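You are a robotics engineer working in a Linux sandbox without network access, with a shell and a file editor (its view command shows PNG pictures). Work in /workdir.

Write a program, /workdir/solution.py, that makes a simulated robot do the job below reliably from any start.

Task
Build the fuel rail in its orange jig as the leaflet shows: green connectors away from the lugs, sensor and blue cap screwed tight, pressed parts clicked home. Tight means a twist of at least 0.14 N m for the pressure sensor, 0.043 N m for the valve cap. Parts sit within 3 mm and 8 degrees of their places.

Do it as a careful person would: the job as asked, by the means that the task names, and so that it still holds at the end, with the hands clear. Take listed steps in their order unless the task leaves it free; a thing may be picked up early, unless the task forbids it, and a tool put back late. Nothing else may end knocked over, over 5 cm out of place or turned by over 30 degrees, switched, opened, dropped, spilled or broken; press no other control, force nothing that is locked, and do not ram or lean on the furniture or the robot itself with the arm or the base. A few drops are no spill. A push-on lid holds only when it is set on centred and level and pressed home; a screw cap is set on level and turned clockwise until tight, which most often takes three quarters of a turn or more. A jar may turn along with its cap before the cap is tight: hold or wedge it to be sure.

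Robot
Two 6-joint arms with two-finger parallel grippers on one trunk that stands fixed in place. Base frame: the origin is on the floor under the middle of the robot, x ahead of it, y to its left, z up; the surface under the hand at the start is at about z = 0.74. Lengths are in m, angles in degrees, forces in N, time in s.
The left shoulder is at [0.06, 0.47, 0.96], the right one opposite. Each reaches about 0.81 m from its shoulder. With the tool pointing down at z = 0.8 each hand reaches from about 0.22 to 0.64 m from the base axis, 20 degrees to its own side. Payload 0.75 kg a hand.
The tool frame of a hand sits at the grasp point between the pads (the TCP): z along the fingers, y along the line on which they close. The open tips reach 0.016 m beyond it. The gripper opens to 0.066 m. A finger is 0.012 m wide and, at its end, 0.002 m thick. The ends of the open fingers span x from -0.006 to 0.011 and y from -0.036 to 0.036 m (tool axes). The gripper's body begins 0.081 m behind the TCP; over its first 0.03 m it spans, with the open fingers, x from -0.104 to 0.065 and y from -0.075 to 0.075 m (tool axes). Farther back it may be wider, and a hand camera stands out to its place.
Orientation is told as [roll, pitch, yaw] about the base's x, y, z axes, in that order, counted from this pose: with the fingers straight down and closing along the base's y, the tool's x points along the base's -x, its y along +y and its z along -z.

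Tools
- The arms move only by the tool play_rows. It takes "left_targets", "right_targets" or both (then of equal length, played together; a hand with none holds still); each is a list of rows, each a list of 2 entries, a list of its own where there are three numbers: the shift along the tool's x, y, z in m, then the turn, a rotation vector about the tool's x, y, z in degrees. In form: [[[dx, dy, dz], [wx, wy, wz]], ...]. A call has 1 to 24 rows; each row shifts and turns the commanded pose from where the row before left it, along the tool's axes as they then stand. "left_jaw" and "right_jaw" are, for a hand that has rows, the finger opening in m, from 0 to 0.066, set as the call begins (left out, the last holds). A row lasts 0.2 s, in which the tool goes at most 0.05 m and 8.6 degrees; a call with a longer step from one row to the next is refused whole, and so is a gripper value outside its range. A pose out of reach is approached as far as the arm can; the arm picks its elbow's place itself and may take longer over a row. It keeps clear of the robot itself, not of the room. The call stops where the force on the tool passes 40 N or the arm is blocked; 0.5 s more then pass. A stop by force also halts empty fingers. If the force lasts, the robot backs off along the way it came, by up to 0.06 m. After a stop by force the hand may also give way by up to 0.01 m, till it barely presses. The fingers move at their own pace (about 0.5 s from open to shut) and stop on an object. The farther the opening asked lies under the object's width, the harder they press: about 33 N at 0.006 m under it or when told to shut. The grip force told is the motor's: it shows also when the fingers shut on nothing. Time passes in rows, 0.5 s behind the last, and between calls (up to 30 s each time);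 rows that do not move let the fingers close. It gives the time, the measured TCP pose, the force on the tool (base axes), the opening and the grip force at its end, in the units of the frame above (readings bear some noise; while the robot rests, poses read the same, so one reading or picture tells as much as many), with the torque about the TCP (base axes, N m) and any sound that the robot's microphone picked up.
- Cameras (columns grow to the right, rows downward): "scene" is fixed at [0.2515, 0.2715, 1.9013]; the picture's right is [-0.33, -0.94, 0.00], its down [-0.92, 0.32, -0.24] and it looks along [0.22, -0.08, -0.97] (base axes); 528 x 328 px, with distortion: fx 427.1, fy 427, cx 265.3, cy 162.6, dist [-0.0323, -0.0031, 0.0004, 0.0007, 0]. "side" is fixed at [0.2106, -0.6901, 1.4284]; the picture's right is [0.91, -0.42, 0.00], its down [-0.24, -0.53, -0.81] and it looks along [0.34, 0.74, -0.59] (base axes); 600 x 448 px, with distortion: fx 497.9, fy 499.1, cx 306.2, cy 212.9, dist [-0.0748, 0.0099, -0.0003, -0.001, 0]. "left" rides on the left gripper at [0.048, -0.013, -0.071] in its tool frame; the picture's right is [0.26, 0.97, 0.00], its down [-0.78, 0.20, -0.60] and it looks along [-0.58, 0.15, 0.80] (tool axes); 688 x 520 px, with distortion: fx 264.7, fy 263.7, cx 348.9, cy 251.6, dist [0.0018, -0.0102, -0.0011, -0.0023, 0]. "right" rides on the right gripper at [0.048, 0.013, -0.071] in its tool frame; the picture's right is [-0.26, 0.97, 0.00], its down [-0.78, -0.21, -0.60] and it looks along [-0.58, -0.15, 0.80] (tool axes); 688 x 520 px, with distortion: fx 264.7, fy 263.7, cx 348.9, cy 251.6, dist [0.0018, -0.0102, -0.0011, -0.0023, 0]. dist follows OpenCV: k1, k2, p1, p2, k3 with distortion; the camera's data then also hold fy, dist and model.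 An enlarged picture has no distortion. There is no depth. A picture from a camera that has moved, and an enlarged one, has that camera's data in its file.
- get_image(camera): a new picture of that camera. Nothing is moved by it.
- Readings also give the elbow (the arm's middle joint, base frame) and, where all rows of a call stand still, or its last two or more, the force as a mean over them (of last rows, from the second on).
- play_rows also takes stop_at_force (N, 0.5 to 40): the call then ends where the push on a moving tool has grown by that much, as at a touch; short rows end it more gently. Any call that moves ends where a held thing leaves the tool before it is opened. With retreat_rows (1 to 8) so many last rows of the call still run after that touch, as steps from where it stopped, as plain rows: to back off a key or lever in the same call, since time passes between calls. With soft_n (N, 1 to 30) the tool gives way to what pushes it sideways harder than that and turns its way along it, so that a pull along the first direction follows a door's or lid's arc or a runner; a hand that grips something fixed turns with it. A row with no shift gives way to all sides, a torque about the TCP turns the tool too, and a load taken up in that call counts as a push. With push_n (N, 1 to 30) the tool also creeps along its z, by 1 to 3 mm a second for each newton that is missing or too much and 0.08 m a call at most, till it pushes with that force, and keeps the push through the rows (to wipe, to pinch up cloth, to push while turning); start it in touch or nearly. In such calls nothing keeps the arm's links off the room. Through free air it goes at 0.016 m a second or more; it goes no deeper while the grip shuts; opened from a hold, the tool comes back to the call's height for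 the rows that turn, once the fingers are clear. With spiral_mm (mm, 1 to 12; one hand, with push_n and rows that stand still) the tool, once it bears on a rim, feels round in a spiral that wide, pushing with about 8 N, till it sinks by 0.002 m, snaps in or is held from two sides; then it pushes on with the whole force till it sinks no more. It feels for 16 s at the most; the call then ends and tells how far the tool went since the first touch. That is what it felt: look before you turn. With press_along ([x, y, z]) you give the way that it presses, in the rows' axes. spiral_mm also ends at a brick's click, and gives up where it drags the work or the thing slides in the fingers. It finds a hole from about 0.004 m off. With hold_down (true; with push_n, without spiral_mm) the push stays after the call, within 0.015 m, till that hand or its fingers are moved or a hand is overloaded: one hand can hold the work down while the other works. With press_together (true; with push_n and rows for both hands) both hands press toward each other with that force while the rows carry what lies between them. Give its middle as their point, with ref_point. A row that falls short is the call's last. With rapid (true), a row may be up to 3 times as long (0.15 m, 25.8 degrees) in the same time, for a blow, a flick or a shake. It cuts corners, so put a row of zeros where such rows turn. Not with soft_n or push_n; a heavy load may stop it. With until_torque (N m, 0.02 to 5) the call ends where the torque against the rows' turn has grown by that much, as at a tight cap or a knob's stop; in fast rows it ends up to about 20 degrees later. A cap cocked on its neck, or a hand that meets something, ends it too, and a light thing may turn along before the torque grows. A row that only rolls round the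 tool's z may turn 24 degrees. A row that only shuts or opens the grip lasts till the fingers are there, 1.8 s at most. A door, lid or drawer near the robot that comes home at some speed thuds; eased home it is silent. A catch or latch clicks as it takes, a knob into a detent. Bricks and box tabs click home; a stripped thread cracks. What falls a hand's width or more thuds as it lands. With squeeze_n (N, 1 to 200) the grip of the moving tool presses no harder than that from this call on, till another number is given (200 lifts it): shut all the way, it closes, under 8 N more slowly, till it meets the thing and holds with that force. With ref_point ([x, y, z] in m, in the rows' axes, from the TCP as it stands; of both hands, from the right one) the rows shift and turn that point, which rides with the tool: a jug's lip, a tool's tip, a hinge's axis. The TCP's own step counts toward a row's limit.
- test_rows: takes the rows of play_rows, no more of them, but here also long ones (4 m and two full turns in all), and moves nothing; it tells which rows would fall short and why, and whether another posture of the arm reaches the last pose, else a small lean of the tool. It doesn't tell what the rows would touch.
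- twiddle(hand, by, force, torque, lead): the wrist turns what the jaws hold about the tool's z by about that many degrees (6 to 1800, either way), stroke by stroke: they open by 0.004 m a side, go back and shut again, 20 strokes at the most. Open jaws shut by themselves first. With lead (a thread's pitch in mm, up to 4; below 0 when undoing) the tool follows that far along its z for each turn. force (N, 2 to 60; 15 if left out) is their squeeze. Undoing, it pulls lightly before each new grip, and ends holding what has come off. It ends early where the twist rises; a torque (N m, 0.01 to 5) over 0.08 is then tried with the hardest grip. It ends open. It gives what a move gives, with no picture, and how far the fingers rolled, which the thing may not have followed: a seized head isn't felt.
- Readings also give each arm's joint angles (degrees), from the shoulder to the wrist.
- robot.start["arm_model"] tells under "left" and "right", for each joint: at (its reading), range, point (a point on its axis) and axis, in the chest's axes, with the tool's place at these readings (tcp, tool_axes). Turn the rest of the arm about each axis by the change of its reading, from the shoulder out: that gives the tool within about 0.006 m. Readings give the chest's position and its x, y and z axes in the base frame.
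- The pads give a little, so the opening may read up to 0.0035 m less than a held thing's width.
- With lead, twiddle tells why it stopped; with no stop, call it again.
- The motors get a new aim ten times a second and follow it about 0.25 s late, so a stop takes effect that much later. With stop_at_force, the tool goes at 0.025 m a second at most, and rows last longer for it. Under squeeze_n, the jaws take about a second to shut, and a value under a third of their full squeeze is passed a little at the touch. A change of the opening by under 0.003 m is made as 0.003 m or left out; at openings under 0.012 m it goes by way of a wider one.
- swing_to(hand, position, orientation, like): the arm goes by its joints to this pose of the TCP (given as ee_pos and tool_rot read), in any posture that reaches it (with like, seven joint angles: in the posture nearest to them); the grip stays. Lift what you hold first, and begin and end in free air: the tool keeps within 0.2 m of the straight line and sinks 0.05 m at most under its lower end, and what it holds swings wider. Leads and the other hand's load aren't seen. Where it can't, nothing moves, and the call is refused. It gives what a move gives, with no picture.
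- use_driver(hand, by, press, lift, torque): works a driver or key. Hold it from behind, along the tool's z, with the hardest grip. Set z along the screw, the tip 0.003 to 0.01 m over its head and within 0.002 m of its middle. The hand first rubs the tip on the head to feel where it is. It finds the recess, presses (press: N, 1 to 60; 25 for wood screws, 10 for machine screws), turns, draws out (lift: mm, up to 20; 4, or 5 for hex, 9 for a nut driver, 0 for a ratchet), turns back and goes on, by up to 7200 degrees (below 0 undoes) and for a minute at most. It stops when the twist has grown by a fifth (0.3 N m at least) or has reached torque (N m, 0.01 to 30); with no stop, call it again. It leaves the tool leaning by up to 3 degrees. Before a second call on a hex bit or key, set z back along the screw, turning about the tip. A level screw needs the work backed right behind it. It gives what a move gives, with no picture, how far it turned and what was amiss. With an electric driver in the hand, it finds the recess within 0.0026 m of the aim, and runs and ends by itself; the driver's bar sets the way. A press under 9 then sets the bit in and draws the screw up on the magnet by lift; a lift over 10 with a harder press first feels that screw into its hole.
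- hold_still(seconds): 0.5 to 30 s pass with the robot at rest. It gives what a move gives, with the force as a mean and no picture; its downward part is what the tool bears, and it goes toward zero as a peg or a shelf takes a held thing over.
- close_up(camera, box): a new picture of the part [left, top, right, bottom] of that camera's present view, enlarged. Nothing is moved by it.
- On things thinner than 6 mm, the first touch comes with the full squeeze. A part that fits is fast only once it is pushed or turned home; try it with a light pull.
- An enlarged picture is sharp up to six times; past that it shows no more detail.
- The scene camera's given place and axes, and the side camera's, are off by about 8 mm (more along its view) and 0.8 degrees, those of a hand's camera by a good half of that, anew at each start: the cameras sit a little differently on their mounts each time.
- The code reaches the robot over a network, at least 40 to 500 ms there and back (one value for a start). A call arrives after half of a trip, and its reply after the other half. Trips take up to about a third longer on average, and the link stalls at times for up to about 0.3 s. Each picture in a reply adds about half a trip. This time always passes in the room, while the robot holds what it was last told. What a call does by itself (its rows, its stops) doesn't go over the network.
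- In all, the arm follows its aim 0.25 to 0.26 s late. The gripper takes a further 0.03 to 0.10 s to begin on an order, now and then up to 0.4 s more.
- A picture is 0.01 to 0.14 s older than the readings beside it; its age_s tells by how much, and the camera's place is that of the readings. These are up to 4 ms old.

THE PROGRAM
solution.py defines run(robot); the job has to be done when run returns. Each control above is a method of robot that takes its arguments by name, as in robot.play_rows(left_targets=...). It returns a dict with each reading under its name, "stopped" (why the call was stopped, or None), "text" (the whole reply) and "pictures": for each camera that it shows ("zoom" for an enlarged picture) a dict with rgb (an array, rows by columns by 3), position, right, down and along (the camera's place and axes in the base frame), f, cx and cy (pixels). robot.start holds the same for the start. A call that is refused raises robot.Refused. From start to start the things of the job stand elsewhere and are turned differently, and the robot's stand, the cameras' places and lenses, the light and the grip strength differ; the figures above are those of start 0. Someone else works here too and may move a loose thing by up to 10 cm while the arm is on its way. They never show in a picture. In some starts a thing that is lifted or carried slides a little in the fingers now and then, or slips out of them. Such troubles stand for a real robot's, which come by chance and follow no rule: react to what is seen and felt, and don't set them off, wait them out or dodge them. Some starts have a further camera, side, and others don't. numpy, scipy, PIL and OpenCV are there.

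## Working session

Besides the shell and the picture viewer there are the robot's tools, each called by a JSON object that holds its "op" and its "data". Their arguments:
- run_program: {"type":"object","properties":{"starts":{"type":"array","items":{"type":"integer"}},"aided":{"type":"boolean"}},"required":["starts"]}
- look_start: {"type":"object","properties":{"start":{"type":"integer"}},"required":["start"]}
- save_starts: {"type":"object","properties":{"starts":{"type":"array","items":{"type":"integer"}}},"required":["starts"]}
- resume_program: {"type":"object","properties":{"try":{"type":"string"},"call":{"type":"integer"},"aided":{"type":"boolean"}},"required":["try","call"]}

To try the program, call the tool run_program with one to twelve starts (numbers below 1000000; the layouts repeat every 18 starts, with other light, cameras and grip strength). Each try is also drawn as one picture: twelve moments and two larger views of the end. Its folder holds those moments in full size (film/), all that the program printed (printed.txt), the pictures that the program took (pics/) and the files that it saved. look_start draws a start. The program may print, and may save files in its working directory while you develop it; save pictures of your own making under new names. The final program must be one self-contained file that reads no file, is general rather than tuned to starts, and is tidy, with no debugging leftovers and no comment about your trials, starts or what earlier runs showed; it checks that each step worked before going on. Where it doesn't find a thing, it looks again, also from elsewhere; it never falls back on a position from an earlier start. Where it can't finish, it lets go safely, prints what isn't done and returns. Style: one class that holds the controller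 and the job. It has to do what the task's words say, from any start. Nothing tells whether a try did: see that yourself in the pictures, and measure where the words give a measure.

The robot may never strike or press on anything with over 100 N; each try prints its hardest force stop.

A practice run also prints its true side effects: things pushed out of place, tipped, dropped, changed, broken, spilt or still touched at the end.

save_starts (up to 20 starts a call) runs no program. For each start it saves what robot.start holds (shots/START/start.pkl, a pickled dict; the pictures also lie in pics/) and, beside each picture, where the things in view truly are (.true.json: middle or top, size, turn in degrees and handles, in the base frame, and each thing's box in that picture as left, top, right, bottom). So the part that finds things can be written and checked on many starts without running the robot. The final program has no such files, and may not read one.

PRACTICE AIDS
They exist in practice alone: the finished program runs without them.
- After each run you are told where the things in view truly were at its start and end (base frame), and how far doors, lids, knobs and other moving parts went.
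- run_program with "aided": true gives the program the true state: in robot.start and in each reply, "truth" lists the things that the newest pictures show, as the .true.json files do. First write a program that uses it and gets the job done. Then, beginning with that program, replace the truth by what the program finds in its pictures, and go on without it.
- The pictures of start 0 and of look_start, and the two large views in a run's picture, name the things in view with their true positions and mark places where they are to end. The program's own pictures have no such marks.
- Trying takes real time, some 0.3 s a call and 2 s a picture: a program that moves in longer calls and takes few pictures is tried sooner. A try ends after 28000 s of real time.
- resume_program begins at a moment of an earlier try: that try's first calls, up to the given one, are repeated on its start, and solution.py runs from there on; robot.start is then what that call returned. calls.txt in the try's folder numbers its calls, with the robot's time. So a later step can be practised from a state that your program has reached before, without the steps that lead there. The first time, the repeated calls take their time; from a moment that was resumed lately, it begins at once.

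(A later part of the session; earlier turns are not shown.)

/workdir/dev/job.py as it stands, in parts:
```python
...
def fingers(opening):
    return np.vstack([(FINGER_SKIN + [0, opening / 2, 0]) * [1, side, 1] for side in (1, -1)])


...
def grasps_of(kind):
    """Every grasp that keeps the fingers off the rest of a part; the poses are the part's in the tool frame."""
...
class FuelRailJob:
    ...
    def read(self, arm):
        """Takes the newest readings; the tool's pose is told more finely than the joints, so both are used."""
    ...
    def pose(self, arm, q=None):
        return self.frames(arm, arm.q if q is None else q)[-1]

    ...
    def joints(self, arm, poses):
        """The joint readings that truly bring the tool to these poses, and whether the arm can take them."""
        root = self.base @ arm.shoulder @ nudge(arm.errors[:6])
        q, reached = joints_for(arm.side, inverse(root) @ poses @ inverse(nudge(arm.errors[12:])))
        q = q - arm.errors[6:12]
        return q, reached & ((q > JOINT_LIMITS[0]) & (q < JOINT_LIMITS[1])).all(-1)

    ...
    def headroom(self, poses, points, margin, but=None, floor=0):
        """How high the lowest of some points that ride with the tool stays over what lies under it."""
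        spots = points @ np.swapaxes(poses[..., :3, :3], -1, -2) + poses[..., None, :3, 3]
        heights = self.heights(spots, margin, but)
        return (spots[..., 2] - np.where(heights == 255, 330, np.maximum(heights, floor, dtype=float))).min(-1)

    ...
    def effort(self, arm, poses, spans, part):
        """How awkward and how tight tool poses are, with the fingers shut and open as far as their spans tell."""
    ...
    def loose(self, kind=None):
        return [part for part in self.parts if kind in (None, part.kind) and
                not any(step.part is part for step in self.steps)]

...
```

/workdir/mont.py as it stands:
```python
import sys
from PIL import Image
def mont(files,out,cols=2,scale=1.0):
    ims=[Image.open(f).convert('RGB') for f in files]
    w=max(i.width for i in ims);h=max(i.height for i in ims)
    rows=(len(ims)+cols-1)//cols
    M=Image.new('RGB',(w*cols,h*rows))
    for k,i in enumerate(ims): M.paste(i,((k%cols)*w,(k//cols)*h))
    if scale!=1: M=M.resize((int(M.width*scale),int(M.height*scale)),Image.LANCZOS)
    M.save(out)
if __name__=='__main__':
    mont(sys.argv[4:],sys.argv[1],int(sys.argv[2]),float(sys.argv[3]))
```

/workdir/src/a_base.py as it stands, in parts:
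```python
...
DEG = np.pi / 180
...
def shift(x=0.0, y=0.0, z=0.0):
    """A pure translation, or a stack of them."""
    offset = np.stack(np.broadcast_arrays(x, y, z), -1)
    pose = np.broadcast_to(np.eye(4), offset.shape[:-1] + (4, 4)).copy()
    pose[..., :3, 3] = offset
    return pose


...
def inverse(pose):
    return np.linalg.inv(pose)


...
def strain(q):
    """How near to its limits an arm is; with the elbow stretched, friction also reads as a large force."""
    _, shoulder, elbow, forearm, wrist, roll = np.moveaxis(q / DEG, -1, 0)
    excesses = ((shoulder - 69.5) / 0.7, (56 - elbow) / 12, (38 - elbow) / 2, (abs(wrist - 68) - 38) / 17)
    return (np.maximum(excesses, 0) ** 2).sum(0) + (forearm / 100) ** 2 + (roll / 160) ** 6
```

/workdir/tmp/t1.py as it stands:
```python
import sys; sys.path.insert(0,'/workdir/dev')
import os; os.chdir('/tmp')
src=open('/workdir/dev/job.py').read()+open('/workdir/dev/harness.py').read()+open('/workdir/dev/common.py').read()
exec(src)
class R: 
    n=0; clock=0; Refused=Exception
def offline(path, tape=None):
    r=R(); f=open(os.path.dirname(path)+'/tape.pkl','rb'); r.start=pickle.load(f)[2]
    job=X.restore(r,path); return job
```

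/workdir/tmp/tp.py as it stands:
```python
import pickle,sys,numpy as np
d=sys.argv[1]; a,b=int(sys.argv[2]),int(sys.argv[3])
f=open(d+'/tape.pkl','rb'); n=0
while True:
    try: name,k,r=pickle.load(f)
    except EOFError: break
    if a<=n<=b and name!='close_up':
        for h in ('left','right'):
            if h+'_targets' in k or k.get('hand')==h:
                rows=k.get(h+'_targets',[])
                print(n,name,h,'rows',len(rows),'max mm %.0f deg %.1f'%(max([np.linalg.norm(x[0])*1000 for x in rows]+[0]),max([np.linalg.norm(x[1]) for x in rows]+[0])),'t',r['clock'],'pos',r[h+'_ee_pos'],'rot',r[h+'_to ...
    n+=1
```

```bash
cd /workdir; ls runs | tail -2; cut -c1-200 runs/057_start45/log.txt | tail -60
```

```text
056_start54
057_start45
#575 t=1149 cpu=26   look_at bush right covered [0. 0.] -> 0.00
#576 t=1149 cpu=26   follow bush f0576_55.jpg merit 0.77 [ 0.4 -0.2  0.3] [ 0.1  0.  -0.1]
#576 t=1149 cpu=26 SHOVE bush [282.7 252.7   9.2] room inf
#576 t=1149 cpu=28 shoved False (array([282.7, 252.7,   9.2]), 'room inf')
#576 t=1149 cpu=28 take bush [282.7 252.7   9.2] tilt 90
#582 t=1157 cpu=29 views 4
#583 t=1160 cpu=29   look_at bush right covered [0. 0.] -> 0.00
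#584 t=1160 cpu=29   follow bush f0584_56.jpg merit 0.78 [-0.4  0.1  0.4] [-0.2 -0.9  0.1]
#584 t=1160 cpu=29 SHOVE bush [282.3 252.8   9.6] room inf
#584 t=1160 cpu=31 shoved False (array([282.3, 252.8,   9.6]), 'room inf')
#584 t=1160 cpu=31 take bush [282.3 252.8   9.6] tilt 90
#590 t=1166 cpu=32 views 4
#591 t=1169 cpu=32   look_at bush right covered [0. 0.] -> 0.00
#592 t=1169 cpu=32   follow bush f0592_57.jpg merit 0.77 [ 0.2 -0.3  0.1] [-0.1 -0.8  0. ]
#592 t=1169 cpu=32 SHOVE bush [282.5 252.5   9.7] room inf
#592 t=1169 cpu=34 shoved False (array([282.5, 252.5,   9.7]), 'room inf')
#592 t=1169 cpu=34 take bush [282.5 252.5   9.7] tilt 90
#598 t=1177 cpu=35 views 4
#599 t=1180 cpu=35   look_at bush right covered [0. 0.] -> 0.00
#600 t=1180 cpu=35   follow bush f0600_58.jpg merit 0.78 [ 0.2 -0.4 -0.1] [-0.1 -0.6 -0. ]
#600 t=1180 cpu=35 SHOVE bush [282.6 252.1   9.5] room inf
#600 t=1180 cpu=37 shoved False (array([282.6, 252.1,   9.5]), 'room inf')
#600 t=1180 cpu=37 take bush [282.6 252.1   9.5] tilt 90
#606 t=1187 cpu=37 views 4
#607 t=1191 cpu=38   look_at bush right covered [0. 0.] -> 0.00
#608 t=1191 cpu=38   follow bush f0608_59.jpg merit 0.77 [-0.1  0.7  0.2] [ 0.2 -0.2 -0.1]
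#608 t=1191 cpu=38 SHOVE bush [282.6 252.8   9.8] room inf
#608 t=1191 cpu=40 shoved False (array([282.6, 252.8,   9.8]), 'room inf')
#608 t=1191 cpu=40 take bush [282.6 252.8   9.8] tilt 90
#614 t=1199 cpu=41 views 4
#615 t=1202 cpu=41   look_at bush right covered [0. 0.] -> 0.00
#616 t=1202 cpu=41   follow bush f0616_60.jpg merit 0.77 [-0.1 -0.   0.3] [-0.3 -0.4  0.1]
#616 t=1202 cpu=41 SHOVE bush [282.5 252.8  10. ] room inf
#616 t=1202 cpu=43 shoved False (array([282.5, 252.8,  10. ]), 'room inf')
#616 t=1202 cpu=43 take bush [282.5 252.8  10. ] tilt 90
#622 t=1209 cpu=44 views 4
#623 t=1212 cpu=44   look_at bush right covered [0. 0.] -> 0.00
#624 t=1212 cpu=44   follow bush f0624_61.jpg merit 0.77 [ 0.1 -0.3 -0.3] [ 0.  -0.6 -0.1]
#624 t=1212 cpu=44 SHOVE bush [282.5 252.5   9.7] room inf
#624 t=1212 cpu=46 shoved False (array([282.5, 252.5,   9.7]), 'room inf')
#624 t=1212 cpu=46 take bush [282.5 252.5   9.7] tilt 90
#630 t=1219 cpu=46 views 4
#631 t=1222 cpu=46   look_at bush right covered [0. 0.] -> 0.00
#632 t=1222 cpu=46   follow bush f0632_62.jpg merit 0.76 [ 0.1 -0.  -0. ] [-0.1 -0.8  0. ]
#632 t=1222 cpu=47 SHOVE bush [282.6 252.5   9.7] room inf
#632 t=1222 cpu=49 shoved False (array([282.6, 252.5,   9.7]), 'room inf')
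#632 t=1222 cpu=49 take bush [282.6 252.5   9.7] tilt 90
#638 t=1230 cpu=49 views 4
#639 t=1234 cpu=49   look_at bush right covered [0. 0.] -> 0.00
#640 t=1234 cpu=49   follow bush f0640_63.jpg merit 0.77 [ 0.1  0.4 -0. ] [-0.2 -1.1  0.1]
#640 t=1234 cpu=49 SHOVE bush [282.7 252.8   9.7] room inf
#640 t=1234 cpu=52 shoved False (array([282.7, 252.8,   9.7]), 'room inf')
#640 t=1234 cpu=52 take bush [282.7 252.8   9.7] tilt 90
#646 t=1242 cpu=52 views 4
#647 t=1246 cpu=52   look_at bush right covered [0. 0.] -> 0.00
#648 t=1246 cpu=52   follow bush f0648_64.jpg merit 0.78 [ 0.1 -0.2 -0.1] [-0.1 -0.2  0.1]
#648 t=1246 cpu=52 SHOVE bush [282.7 252.6   9.6] room inf
#648 t=1246 cpu=54 shoved False (array([282.7, 252.6,   9.6]), 'room inf')
#648 t=1246 cpu=54 take bush [282.7 252.6   9.6] tilt 90
#648 t=1246 cpu=54 checkpoint bush FAILED
```

```bash
cd /workdir && cut -c1-200 runs/057_start45/log.txt | head -50; sed -n '/#509/,/#580/p' runs/055_start45/log.txt | cut -c1-200 | head -50
```

```text
#509 t=0 cpu=2 STEP bush [93. 26.]
#509 t=0 cpu=12   cant [-0.3  0.1  0.9] 20.0
#516 t=1062 cpu=12 views 4
#517 t=1066 cpu=12   look_at bush right covered [0.15 0.  ] -> 0.00
#518 t=1066 cpu=12   follow bush f0518_42.jpg merit 0.77 [0.  0.5 0.6] [-0.6 -0.5 -0.4]
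#518 t=1066 cpu=12 take bush [286.6 209.3   9.4] tilt 90
#520 t=1069 cpu=13   follow bush f0520_43.jpg merit 0.82 [ 0.1 -0.7  0.3] [0.2 0.1 0.2]
#527 t=1080 cpu=13   close_on right w 17.8 end 2 lean -45 open 23.1 FAILED q [ 12.  61.  53.  49.  43. -76.]
#527 t=1080 cpu=13 take bush [286.7 208.6   9.7] tilt 90
#529 t=1081 cpu=13   follow bush f0529_44.jpg merit 0.22 [-12.2  21.7   3.3] [-2.1 11.1 -1.3]
#529 t=1081 cpu=13   follow bush f0529_45.jpg merit 0.73 [ 2.  -0.7  0.1] [  0.2  -0.2 -12.2]
#529 t=1081 cpu=13   follow bush f0529_46.jpg merit 0.51 [-1.7  1.8 -0.2] [-3.4 -0.6 -2.3]
#529 t=1081 cpu=13   follow bush f0529_47.jpg merit 0.72 [-1.7  1.   0.2] [ 1.3  0.4 14. ]
#529 t=1081 cpu=14   follow bush f0529_48.jpg merit 0.36 [ 3.4 -1.6  1.3] [-8.7 -5.4 -8. ]
#529 t=1081 cpu=14   follow bush f0529_49.jpg merit 0.22 [ 0.5 -0.5  0.1] [0. 0. 0.]
#529 t=1081 cpu=14   follow bush f0529_50.jpg merit 0.20 [ 0.  -0.1 -0. ] [ 0. -0.  0.]
#535 t=1089 cpu=14 views 4
#536 t=1092 cpu=14   look_at bush right covered [0. 0.] -> 0.00
#537 t=1092 cpu=15   follow bush f0537_51.jpg merit 0.75 [ 0.7 -0.7  0.3] [-0.2  1.  -0.9]
#537 t=1092 cpu=15 SHOVE bush [281.3 244.7   9.6] room inf
#540 t=1102 cpu=18   follow bush f0540_52.jpg merit 0.81 [-0.4 -0.5  0.1] [ 0.1 -0.8 -0.3]
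#546 t=1115 cpu=18 LOST bush
#546 t=1115 cpu=18 survey [297.51 244.44   0.  ] 73.76017805117361
#552 t=1120 cpu=18 views 4
#552 t=1120 cpu=20 surveyed; missing [] rss 190 106
#552 t=1120 cpu=20 shoved True (array([281.7, 254.6,   5.8]), 'room inf')
#558 t=1125 cpu=20 views 4
#559 t=1128 cpu=20   look_at bush right covered [0. 0.] -> 0.00
#560 t=1128 cpu=20   follow bush f0560_53.jpg merit 0.72 [ 1.1 -0.4  2.4] [-0.9  0.2 -0.6]
#560 t=1128 cpu=20 SHOVE bush [282.9 254.2   8. ] room inf
#560 t=1128 cpu=22 shoved False (array([282.9, 254.2,   8. ]), 'room inf')
#560 t=1128 cpu=22 take bush [282.9 254.2   8. ] tilt 90
#566 t=1136 cpu=23 views 4
#567 t=1139 cpu=23   look_at bush right covered [0. 0.] -> 0.00
#568 t=1139 cpu=23   follow bush f0568_54.jpg merit 0.75 [-0.7 -1.2  0.9] [-0.1 -1.4  0.2]
#568 t=1139 cpu=23 SHOVE bush [282.2 253.    8.9] room inf
#568 t=1139 cpu=25 shoved False (array([282.2, 253. ,   8.9]), 'room inf')
#568 t=1139 cpu=25 take bush [282.2 253.    8.9] tilt 90
#574 t=1146 cpu=26 views 4
#575 t=1149 cpu=26   look_at bush right covered [0. 0.] -> 0.00
#576 t=1149 cpu=26   follow bush f0576_55.jpg merit 0.77 [ 0.4 -0.2  0.3] [ 0.1  0.  -0.1]
#576 t=1149 cpu=26 SHOVE bush [282.7 252.7   9.2] room inf
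#576 t=1149 cpu=28 shoved False (array([282.7, 252.7,   9.2]), 'room inf')
#576 t=1149 cpu=28 take bush [282.7 252.7   9.2] tilt 90
#582 t=1157 cpu=29 views 4
#583 t=1160 cpu=29   look_at bush right covered [0. 0.] -> 0.00
#584 t=1160 cpu=29   follow bush f0584_56.jpg merit 0.78 [-0.4  0.1  0.4] [-0.2 -0.9  0.1]
#584 t=1160 cpu=29 SHOVE bush [282.3 252.8   9.6] room inf
#584 t=1160 cpu=31 shoved False (array([282.3, 252.8,   9.6]), 'room inf')
#584 t=1160 cpu=31 take bush [282.3 252.8   9.6] tilt 90
#509 t=1041 cpu=139   follow rail f0509_40.jpg merit 0.76 [-0.6  0.1  0.3] [-0.1  0.  -0.1]
#509 t=1041 cpu=139   follow bush f0509_41.jpg merit 0.81 [ 0.1 -0.3  0.2] [-0.   0.  -7.5]
#509 t=1041 cpu=139   inspect 0.81 [ 0.1 -0.3  0.2] lean 0.0 spin 97.5
#509 t=1041 cpu=139 checkpoint bush DONE
#509 t=1041 cpu=139 STEP bush [93. 26.]
#509 t=1041 cpu=141   cant [-0.3  0.1  0.9] 20.0
#509 t=1041 cpu=141 SHOVE bush [286.6 208.8   9. ] room inf
#512 t=1059 cpu=147   follow bush f0512_42.jpg merit 0.77 [-0.3 -0.2  0.5] [-0.7  0.1 -0.2]
#518 t=1072 cpu=147 LOST bush
#518 t=1072 cpu=147 survey [317.5  202.49   0.  ] 73.76017805117361
#524 t=1077 cpu=148 views 4
#524 t=1077 cpu=148 surveyed; missing [] rss 479 131
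#524 t=1077 cpu=148 shoved (array([301.6, 216.6,   8.9]), 'room 6.3')
#524 t=1077 cpu=149 take bush [301.6 216.6   8.9] tilt 94
#526 t=1082 cpu=149   follow bush f0526_43.jpg merit 0.81 [ 0.4 -0.5  1.3] [-2.8 -2.9 -2.1]
#529 t=1087 cpu=149   close_on right w 17.8 end 0 lean -40 open 16.5 [-0.2  0.5] q [ 13.  67.  48.  56.  37. -80.]
#532 t=1099 cpu=154   follow bush f0532_44.jpg merit 0.68 [ 0.  -0.4 -0.2] [ 0.7 -0.4  0.9]
#536 t=1107 cpu=154 put down True [  64.  -243.7    9.2]
#536 t=1107 cpu=155 take bush [  64.  -243.7    9.2] tilt 90
#539 t=1115 cpu=155   follow bush f0539_45.jpg merit 0.80 [-0.8 -1.  -0.3] [-0.  -0.6 -0.7]
#542 t=1120 cpu=155   close_on right w 9.8 end 1 lean 90 open 8.4 [-0.1 -1.4] q [ 68.  54.  62.  -0.  66. 102.]
#543 t=1122 cpu=156 meeting cost 9.8 fitting 7.8
#547 t=1131 cpu=156   follow bush f0547_46.jpg merit 0.71 [-1.3  1.9 -0.8] [-0.5 -0.2  0. ]
#550 t=1136 cpu=156   close_on left w 17.8 end 0 lean 20 open 16.5 [0.2 0.8] q [ 39.  37.  84.  57.  82. -67.]
#552 t=1140 cpu=156 handed [True, False] [16.5, 18.5]
#556 t=1151 cpu=156   follow bush f0556_47.jpg merit 0.82 [ 0.2 -0.9 -0. ] [ 0.1  0.5 -0.1]
#556 t=1151 cpu=156   follow rail f0556_48.jpg merit 0.72 [-0.9 -0.   0.3] [-0.1  0.1 -0. ]
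#569 t=1167 cpu=156   push left at [-0.3  0.8  7.3] 3:2.0 3:-0.5 3:-1.3 5:-1.3 no click [-0.2 -0.2 -0.7] open 16.5 q [45. 60. 42. -2. 56. 61.]
#574 t=1175 cpu=157   look_at bush left covered [0.46 0.08] -> 0.00
#575 t=1175 cpu=157   follow rail f0575_49.jpg merit 0.80 [-0.8  0.   0.3] [-0.   0.1  0.1]
#575 t=1175 cpu=157   follow bush f0575_50.jpg merit 0.23 [-1.1 -3.8 -2.8] [-36.3 -38.7 113.4]
#575 t=1175 cpu=157   inspect 0.23 [ 6.3 -1.5  0.4] lean 44.3 spin -12.4
#576 t=1178 cpu=157   look_at bush left covered [0.   0.08] -> 0.00
#577 t=1178 cpu=158   follow rail f0577_51.jpg merit 0.81 [-0.7  0.5  0. ] [ 0. -0. -0.]
#577 t=1178 cpu=158   follow bush f0577_52.jpg merit 0.27 [-0.3 -2.3 -0.1] [ 28.8 -19.2 -67.4]
#577 t=1178 cpu=158   inspect 0.27 [ 5.2 -0.1  1.7] lean 32.6 spin 151.5
#578 t=1180 cpu=158   look_at bush left covered [0.   0.08] -> 0.00
#579 t=1180 cpu=158   follow rail f0579_53.jpg merit 0.80 [-0.8  0.2  0.3] [0.  0.1 0.1]
#579 t=1180 cpu=159   follow bush f0579_54.jpg merit 0.24 [-1.5 -2.2 -2.2] [ -5.9 -26.9 132.4]
#579 t=1180 cpu=159   inspect 0.24 [ 0.9  1.1 -1.4] lean 21.8 spin 0.9
#579 t=1180 cpu=159 LOST bush
#579 t=1180 cpu=159 survey [93. 26.  0.] 73.76017805117361
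#585 t=1186 cpu=159 views 4
#585 t=1186 cpu=160 surveyed; missing ['bush'] rss 479 131
#585 t=1186 cpu=160 survey [93. 26.  0.] 173.76017805117363
#595 t=1202 cpu=161 views 6
#595 t=1202 cpu=163 surveyed; missing ['bush'] rss 479 131
#596 t=1207 cpu=163   look_at bush right covered [0.15 0.  ] -> 0.00
#597 t=1207 cpu=164   follow rail f0597_55.jpg merit 0.77 [-0.3  0.   0.2] [-0.   0.   0.1]
#597 t=1207 cpu=164   follow bush f0597_56.jpg merit 0.34 [ 0.8 -3.6  1. ] [26.6  9.3 -9.9]
```

```bash
cd /workdir && grep -n "HOLDS" -A75 src/b_shapes.py | sed -n 1,130p; grep -n "'bush'" -A8 src/b_shapes.py | head -30; python3 mont.py tmp/o.png 3 0.8 runs/057_start45/f0518_42.jpg runs/057_start45/f0520_43.jpg runs/057_start45/f0529_45.jpg; python3 tmp/tp.py runs/057_start45 10 20 | cut -c1-220
```

```text
303:HOLDS = {
304-    'rail': ((26, 22, TOP, 0),),
305-    'injector': ((50.5, 15.6, TOP, 0), (12.5, 16.7, FOOT, 0), (61, 9.4, TOP, 3)),
306-    'sensor': ((35, 16.6, TOP, 0), (15, 27.7, FOOT, 0), (2, 11.1, FOOT, 0.5)),
307-    'ring': ((6.3, 21, TOP, 0),),
308-    'nozzle cap': ((10, 14.8, TOP, 0), (16, 14.8, TOP, 1), (2, 14.8, FOOT, 1)),
309-    'inlet cap': ((10, 14.9, TOP, 0), (16, 14.9, TOP, 1), (2, 14.9, FOOT, 1)),
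310-    'valve cap': ((9, 14.3, TOP, 0), (14.5, 14.3, TOP, 1), (1.5, 14.3, FOOT, 1)),
311-    'bush': ((16.5, 17.8, TOP, 0), (20.3, 17.8, TOP, 1), (-0.3, 9.8, FOOT, 0), (5.5, 9.8, FOOT, 0)),
312-    'damper': ((21, 32, TOP, 0), (3, 11, FOOT, 0)),
313-}
314-# How deep in the hand the held spot lies, how much wider than the part the fingers come down, and the drawback.
315-BITES = ((11.3, 9, 0), (13.8, 5.5, 1))
316-CORNER_BITE = (16.0, 5.5, 1.5)
317-
318-
319-def ways_to_hold(kind):
320-    """Each hold with a bite and the part's lean in the hand; also by the fingertips' corners, and from end to end."""
321-    slanting = np.array([-135, -125, -55, -45, -35, 35, 45, 55, 125, 135])
322-    leans = np.arange(-50, 51, 5) if kind == 'rail' else np.r_[-170:181:10, slanting]
323:    for hold, bite, lean in product(HOLDS[kind], BITES, leans * DEG):
324-        yield hold, bite, lean, turn('y', lean) @ turn('x', np.pi)
325:    for (height, width, _, drawback), lean in product(HOLDS[kind][:kind != 'rail'], slanting * DEG):
326-        yield (height, width, NEITHER, drawback), CORNER_BITE, lean, turn('y', lean) @ turn('x', np.pi)
327-    length = DRAWINGS[kind].corners[:, 2].max()
328-    for bite, lean in product(BITES * (kind not in ('rail', 'injector', 'ring')), (90 * DEG, -90 * DEG)):
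329-        yield (length / 2, length, NEITHER, 1), bite, lean, turn('x', lean)
330-
331-
332-@cache
333-def grasps_of(kind):
334-    """Every grasp that keeps the fingers off the rest of a part; the poses are the part's in the tool frame."""
335-    near = [hull for hull in DRAWINGS[kind].hulls if abs(hull[:, 0]).min() < 40 or np.ptp(hull[:, 0]) > 80]
336-    rows = []
337-    for (height, width, end, drawback), (depth, gap, shallow), lean, attitude in ways_to_hold(kind):
338-        points = np.vstack([fingers(width + 2), fingers(width + gap)])
339-        points = points[points[:, 2] > -30]
340-        poses = shift(PAD_X, 0, depth) @ attitude @ SPINS @ shift(z=-height)
341-        tried = poses if kind in ('rail', 'injector') else poses[:1]
342-        free = distance_from(near, (points - tried[:, None, :3, 3]) @ tried[:, :3, :3]).min(1) > 0.2
343-        rows += [(pose, (width, width + gap), width, width + gap, depth, end, lean, drawback + shallow)
344-                 for pose in poses[np.broadcast_to(free, len(poses))]]
345-    names = ('poses', 'spans', 'widths', 'openings', 'depths', 'ends', 'leans', 'drawbacks')
346-    return Record(**dict(zip(names, map(np.array, zip(*rows)))))
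347-
348-
349-def levelled(kind, pose):
350-    """A round part looks the same however it is spun: this spins one that lies so that its y axis is level."""
351-    lying = kind not in ('rail', 'injector', 'sensor') and abs(pose[2, 2]) < 0.9
352-    return pose @ turn('z', lying * np.arctan2(pose[2, 1], pose[2, 0]))
223:    'bush': drawing(turned([(0, 0, BLACK), (3.9, 0), (4.9, 1.2), (4.9, 8), (8.9, 8), (8.9, 21.4), (8.2, 22.1),
224-                            (5.05, 22.1, METAL), (3.1, 22.1, BLACK), (0, 22.1)], step=1.5)),
225-    'damper': drawing(turned([(0, 0.2, METAL), (4.6, 0.2), (5.5, 1.4), (5.5, 10), (9.1, 10), (16, 14, PALE),
226-                              (16, 27.2, METAL), (12, 32.1, PALE), (0, 32.1)])),
227-}
228-
229-# What gives a part away: a paint, where on the part it is, its least area, and the (tilt, spin) degrees it rests in.
230-ANY_WAY = ((0, 0), (90, 0), (180, 0))
231-MARKS = {
--
239:    'bush': (BLACK, (0, 0, 13), 110, ANY_WAY),
240-    'damper': (METAL, (0, 0, 19), 150, (*ANY_WAY, (51, 0), (129, 0))),
241-}
242-
243-# Sections of a finger in the tool frame: z, x from, x to, inner face beyond half the opening, thickness.
244-FINGER = np.array([(15.8, -1.5, 8.5, 0.1, 1.6), (-24.6, -15.7, 16.4, 3.9, 15.6), (-45, -27, 28, 5, 23),
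245-                   (-66, -31, 31, 5, 23)])
246-TIP, PAD_X = FINGER[0, 0], 3.5
247-HAND_BLOCKS = [(-42, 42, -75, 75, -125, -72), (-104, -30, -26, 26, -135, -81), (30, 66, -28, 28, -95, -62),
--
311:    'bush': ((16.5, 17.8, TOP, 0), (20.3, 17.8, TOP, 1), (-0.3, 9.8, FOOT, 0), (5.5, 9.8, FOOT, 0)),
312-    'damper': ((21, 32, TOP, 0), (3, 11, FOOT, 0)),
313-}
314-# How deep in the hand the held spot lies, how much wider than the part the fingers come down, and the drawback.
315-BITES = ((11.3, 9, 0), (13.8, 5.5, 1))
316-CORNER_BITE = (16.0, 5.5, 1.5)
317-
318-
319-def ways_to_hold(kind):
10 play_rows right rows 13 max mm 21 deg 7.7 t 1069.2 pos [0.6814, -0.2383, 0.7977] rot [1.3, -44.3, 57.1] w 0.0436 ff 0.0 F [2.7, 1.0, -2.9]  
12 swing_to right rows 0 max mm 0 deg 0.0 t 1070.3 pos [0.6814, -0.2383, 0.7978] rot [1.3, -44.3, 57.1] w 0.0436 ff 0.0 F [-1.2, 0.6, -1.3]  
13 play_rows right rows 10 max mm 30 deg 1.4 t 1072.9 pos [0.6994, -0.2084, 0.7645] rot [1.1, -44.5, 57.2] w 0.0235 ff 0.2 F [-15.6, -4.8, 1.3]  
14 swing_to right rows 0 max mm 0 deg 0.0 t 1073.7 pos [0.7002, -0.2086, 0.7653] rot [1.1, -44.4, 57.1] w 0.0235 ff 0.2 F [-18.9, -4.3, 1.0]  
15 play_rows right rows 6 max mm 34 deg 2.8 t 1075.5 pos [0.7008, -0.2095, 0.7641] rot [0.8, -44.6, 57.4] w 0.0235 ff 0.0 F [-21.4, -4.3, 3.6]  
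16 play_rows right rows 1 max mm 0 deg 0.0 t 1076.4 pos [0.7013, -0.2093, 0.765] rot [1.0, -44.9, 57.3] w 0.0 ff 25.6 F [-5.7, -1.7, 0.8]  
17 play_rows right rows 1 max mm 0 deg 0.0 t 1077.8 pos [0.7009, -0.2089, 0.7655] rot [1.2, -44.9, 57.2] w 0.0231 ff 0.0 F [-22.2, -4.9, 4.0]  
18 play_rows right rows 6 max mm 28 deg 1.7 t 1079.6 pos [0.686, -0.2322, 0.793] rot [0.7, -45.2, 57.8] w 0.0231 ff 0.0 F [17.5, 3.5, -3.7]  
19 play_rows right rows 4 max mm 17 deg 1.4 t 1081.2 pos [0.6809, -0.238, 0.7977] rot [0.8, -44.7, 57.6] w 0.0429 ff 0.1 F [13.3, 2.7, -2.1]  
```

View /workdir/tmp/o.png

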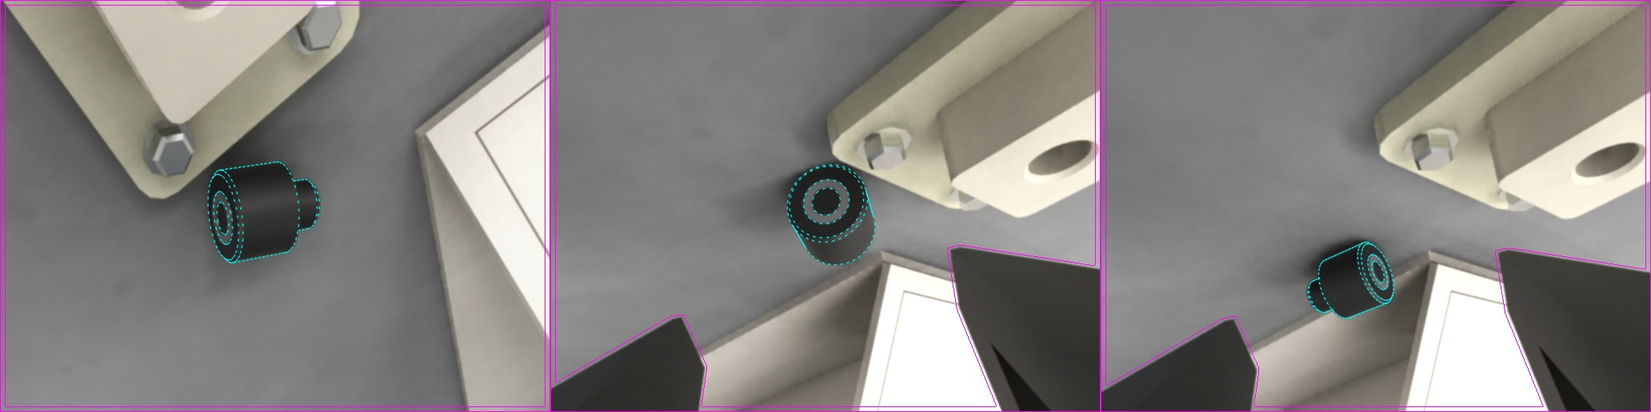

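```bash
cd /workdir && for d in runs/*_start{9,27,45,63}; do if [ -f $d/log.txt ]; then n=$(grep -c "SHOVE bush" $d/log.txt); [ $n -gt 0 ] && { echo "== $d $n"; grep -E "SHOVE bush|shoved|close_on" $d/log.txt | grep -A4 -m2 "SHOVE bush" | cut -c1-150 | head -8; }; fi; done; cat > tmp/a4.py <<'EOF'
exec(open('/workdir/tmp/t1.py').read())
job=offline('/workdir/runs/057_start45/state0648.pkl')
part=[p for p in job.loose('bush')][0]
old=offline('/workdir/runs/055_start45/state0509.pkl'); part.pose=old.loose('bush')[0].pose
g=grasps_of('bush')
for dy in (0,1,2):
    poses=shift(0,dy,0)@part.pose@inverse(g.poses); arm=job.arms[1]
    c=job.effort(arm,poses,g.spans,part)+g.drawbacks
    for k in np.argsort(c)[:4]:
        q=job.joints(arm,poses[k])[0]
        print(dy,'%.1f'%c[k],'w',g.widths[k],'d',g.depths[k],'end',g.ends[k],'lean',round(g.leans[k]/DEG),'room shut %.1f open %.1f'%(job.headroom(poses[k],fingers(g.spans[k][0]),1,part),job.headroom(poses[k],fingers(g.spans[k][1]),1,part)),'strain %.1f'%strain(q),(q/DEG).round())
print(part.pose)
EOF
python3 tmp/a4.py; grep -n "def strain" -A10 src/a_base.py
```

```text
== runs/039_start9 1
#490 t=973 cpu=109 SHOVE bush [286.6 208.5  10. ] room inf
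#503 t=1005 cpu=116 shoved (array([293.2, 218.9,   9.5]), 'room 9.8')
#508 t=1015 cpu=116   close_on right w 17.8 end 0 lean -55 open 16.3 [-1.8  0.1] q [ 18.  68.  40.  19.  38. -55.]
#520 t=1042 cpu=123   close_on right w 9.8 end 1 lean -90 open 8.3 [ 1.4 -1.2] q [ 62.  56.  59.   5.  66. -68.]
#529 t=1062 cpu=124   close_on left w 17.8 end 0 lean 10 open 16.3 [-1.1  0.9] q [ 49.  36.  88.  45.  30. 100.]
== runs/043_start9 2
#504 t=1000 cpu=86 SHOVE bush [286.1 208.7   9.8] room inf
#519 t=1032 cpu=91 shoved (array([292. , 214.8,   8.7]), 'room inf')
#519 t=1032 cpu=91 SHOVE bush [292.  214.8   8.7] room inf
#533 t=1061 cpu=98 shoved (array([310.8, 205.6,  11.1]), 'room 3.8')
#538 t=1070 cpu=98   close_on right w 17.8 end 0 lean 55 open 16.3 [ 1.4 -1.4] q [13. 68. 44. 37. 43. 96.]
#551 t=1098 cpu=104   close_on right w 9.8 end 1 lean -90 open 8.7 [ 0.8 -1.4] q [ 16.  46.  77.  -0.  59. -84.]
#559 t=1115 cpu=104   close_on left w 17.8 end 0 lean 20 open 16.3 [-0.1  0.8] q [37. 38. 80. 38. 74. 41.]
== runs/045_start9 41
#504 t=0 cpu=8 SHOVE bush [286.1 208.7   9.8] room inf
#519 t=1038 cpu=15 shoved (array([293.3, 213.1,   9.5]), 'room inf')
#519 t=1038 cpu=15 SHOVE bush [293.3 213.1   9.5] room inf
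#533 t=1065 cpu=23 shoved (array([306.5, 200.6,   9.5]), 'room 10.3')
#541 t=1082 cpu=23   close_on right w 17.8 end 0 lean 70 open 15.8 [-0.7  2.3] q [ 20.  62.  52.   3.  32. 115.]
#551 t=1091 cpu=24 SHOVE bush [311.8 283.4  10.2] room inf
#551 t=1091 cpu=25 shoved (array([311.8, 283.4,  10.2]), 'room inf')
== runs/052_start27 85
#463 t=978 cpu=124 SHOVE bush [285.5 208.9   8.3] room inf
#478 t=1015 cpu=132 shoved (array([311. , 215.6,   9.4]), 'room 3.5')
#483 t=1026 cpu=133   close_on right w 17.8 end 0 lean -50 open 16.5 [ 1.1 -0.4] q [ 15.  67.  46.  36.  38. -54.]
#495 t=1055 cpu=140   close_on right w 9.8 end 1 lean -90 open 8.6 [1.2 1.3] q [ 66.  60.  50.   2.  73. -30.]
#504 t=1076 cpu=140   close_on left w 17.8 end 0 lean 10 open 16.5 [ 0.5 -0.4] q [49. 40. 87. 63. 39. 92.]
#529 t=1113 cpu=144 SHOVE bush [120.6 211.5   8.9] room inf
#529 t=1113 cpu=145 shoved (array([120.6, 211.5,   8.9]), 'room inf')
#529 t=1113 cpu=145 SHOVE bush [120.6 211.5   8.9] room inf
== runs/054_start27 2
#463 t=0 cpu=11 SHOVE bush [285.5 208.9   8.3] room inf
#478 t=1022 cpu=19 shoved (array([309., 216.,   9.]), 'room 7.8')
#478 t=1022 cpu=19 SHOVE bush [309. 216.   9.] room 7.8
#493 t=1052 cpu=26 shoved (array([319.8, 221.2,   8.4]), 'room 5.8')
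#498 t=1062 cpu=26   close_on right w 17.8 end 0 lean -45 open 16.5 [-0.8 -1.3] q [ 11.  70.  42.  53.  42. -80.]
#510 t=1091 cpu=34   close_on right w 9.8 end 1 lean -90 open 8.6 [-0.7 -0.2] q [ 66.  54.  62.  -0.  66. -72.]
#519 t=1112 cpu=34   close_on left w 17.8 end 0 lean 10 open 16.5 [1.1 0.5] q [ 50.  36.  83.  40.  43. 123.]
== runs/055_start45 1
#509 t=1041 cpu=141 SHOVE bush [286.6 208.8   9. ] room inf
#524 t=1077 cpu=148 shoved (array([301.6, 216.6,   8.9]), 'room 6.3')
#529 t=1087 cpu=149   close_on right w 17.8 end 0 lean -40 open 16.5 [-0.2  0.5] q [ 13.  67.  48.  56.  37. -80.]
#542 t=1120 cpu=155   close_on right w 9.8 end 1 lean 90 open 8.4 [-0.1 -1.4] q [ 68.  54.  62.  -0.  66. 102.]
#550 t=1136 cpu=156   close_on left w 17.8 end 0 lean 20 open 16.5 [0.2 0.8] q [ 39.  37.  84.  57.  82. -67.]
== runs/056_start45 15
#227 t=439 cpu=83 SHOVE bush [103.9  30.8  16.6] room inf
#227 t=439 cpu=86 shoved (array([103.9,  30.8,  16.6]), 'room inf')
#227 t=439 cpu=87 SHOVE bush [103.9  30.8  16.6] room inf
#227 t=439 cpu=90 shoved (array([103.9,  30.8,  16.6]), 'room inf')
#227 t=439 cpu=90 SHOVE bush [103.9  30.8  16.6] room inf
#227 t=439 cpu=93 shoved (array([103.9,  30.8,  16.6]), 'room inf')
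#227 t=439 cpu=93 SHOVE bush [103.9  30.8  16.6] room inf
== runs/057_start45 13
#537 t=1092 cpu=15 SHOVE bush [281.3 244.7   9.6] room inf
#552 t=1120 cpu=20 shoved True (array([281.7, 254.6,   5.8]), 'room inf')
#560 t=1128 cpu=20 SHOVE bush [282.9 254.2   8. ] room inf
#560 t=1128 cpu=22 shoved False (array([282.9, 254.2,   8. ]), 'room inf')
#568 t=1139 cpu=23 SHOVE bush [282.2 253.    8.9] room inf
#568 t=1139 cpu=25 shoved False (array([282.2, 253. ,   8.9]), 'room inf')
#576 t=1149 cpu=26 SHOVE bush [282.7 252.7   9.2] room inf
== runs/055_start63 2
#546 t=1135 cpu=136 SHOVE bush [285.6 208.3  11. ] room inf
#561 t=1171 cpu=143 shoved (array([300.8, 218. ,   8.4]), 'room inf')
#561 t=1171 cpu=143 SHOVE bush [300.8 218.    8.4] room inf
#584 t=1210 cpu=152 shoved None
0 16.0 w 17.8 d 16.0 end 2 lean 55 room shut -1.5 open -2.2 strain 1.4 [ 18.  67.  43.  25.  40. 122.]
0 inf w 22.1 d 13.8 end 2 lean -90 room shut -84.9 open -87.5 strain 1914.2 [  28.  100.   32. -159.  122.  -49.]
0 inf w 22.1 d 13.8 end 2 lean -90 room shut -87.6 open -92.0 strain 1827.4 [  31.   99.   32. -146.  113.  -47.]
0 inf w 22.1 d 13.8 end 2 lean -90 room shut -89.1 open -89.0 strain 1611.7 [  35.   97.   32. -133.  103.  -47.]
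1 16.1 w 17.8 d 16.0 end 2 lean 55 room shut -1.5 open -2.2 strain 1.5 [ 18.  67.  42.  25.  40. 122.]
1 19.3 w 17.8 d 16.0 end 2 lean -55 room shut -0.2 open -2.4 strain 2.1 [ 18.  69.  39.  23.  43. -56.]
1 inf w 22.1 d 13.8 end 2 lean -90 room shut -84.9 open -87.5 strain 1910.0 [  28.  100.   32. -159.  122.  -49.]
1 inf w 22.1 d 13.8 end 2 lean -90 room shut -87.6 open -92.0 strain 1823.4 [  31.   99.   32. -146.  113.  -47.]
2 16.2 w 17.8 d 16.0 end 2 lean 55 room shut -1.5 open -2.2 strain 1.7 [ 18.  68.  42.  25.  41. 122.]
2 16.4 w 17.8 d 16.0 end 2 lean -55 room shut 1.0 open -2.4 strain 2.3 [ 18.  69.  38.  23.  43. -55.]
2 19.5 w 17.8 d 16.0 end 2 lean -45 room shut -1.4 open -2.1 strain 0.5 [ 16.  66.  50.  46.  33. -79.]
2 20.2 w 17.8 d 13.8 end 0 lean -55 room shut -0.4 open -2.6 strain 3.0 [ 18.  70.  37.  23.  44. -55.]
[[  0.08   0.54   0.84 286.57]
 [  0.15   0.83  -0.54 208.75]
 [ -0.99   0.17  -0.01   8.97]
 [  0.     0.     0.     1.  ]]
173:def strain(q):
174-    """How near to its limits an arm is; with the elbow stretched, friction also reads as a large force."""
175-    _, shoulder, elbow, forearm, wrist, roll = np.moveaxis(q / DEG, -1, 0)
176-    excesses = ((shoulder - 69.5) / 0.7, (56 - elbow) / 12, (38 - elbow) / 2, (abs(wrist - 68) - 38) / 17)
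177-    return (np.maximum(excesses, 0) ** 2).sum(0) + (forearm / 100) ** 2 + (roll / 160) ** 6
```

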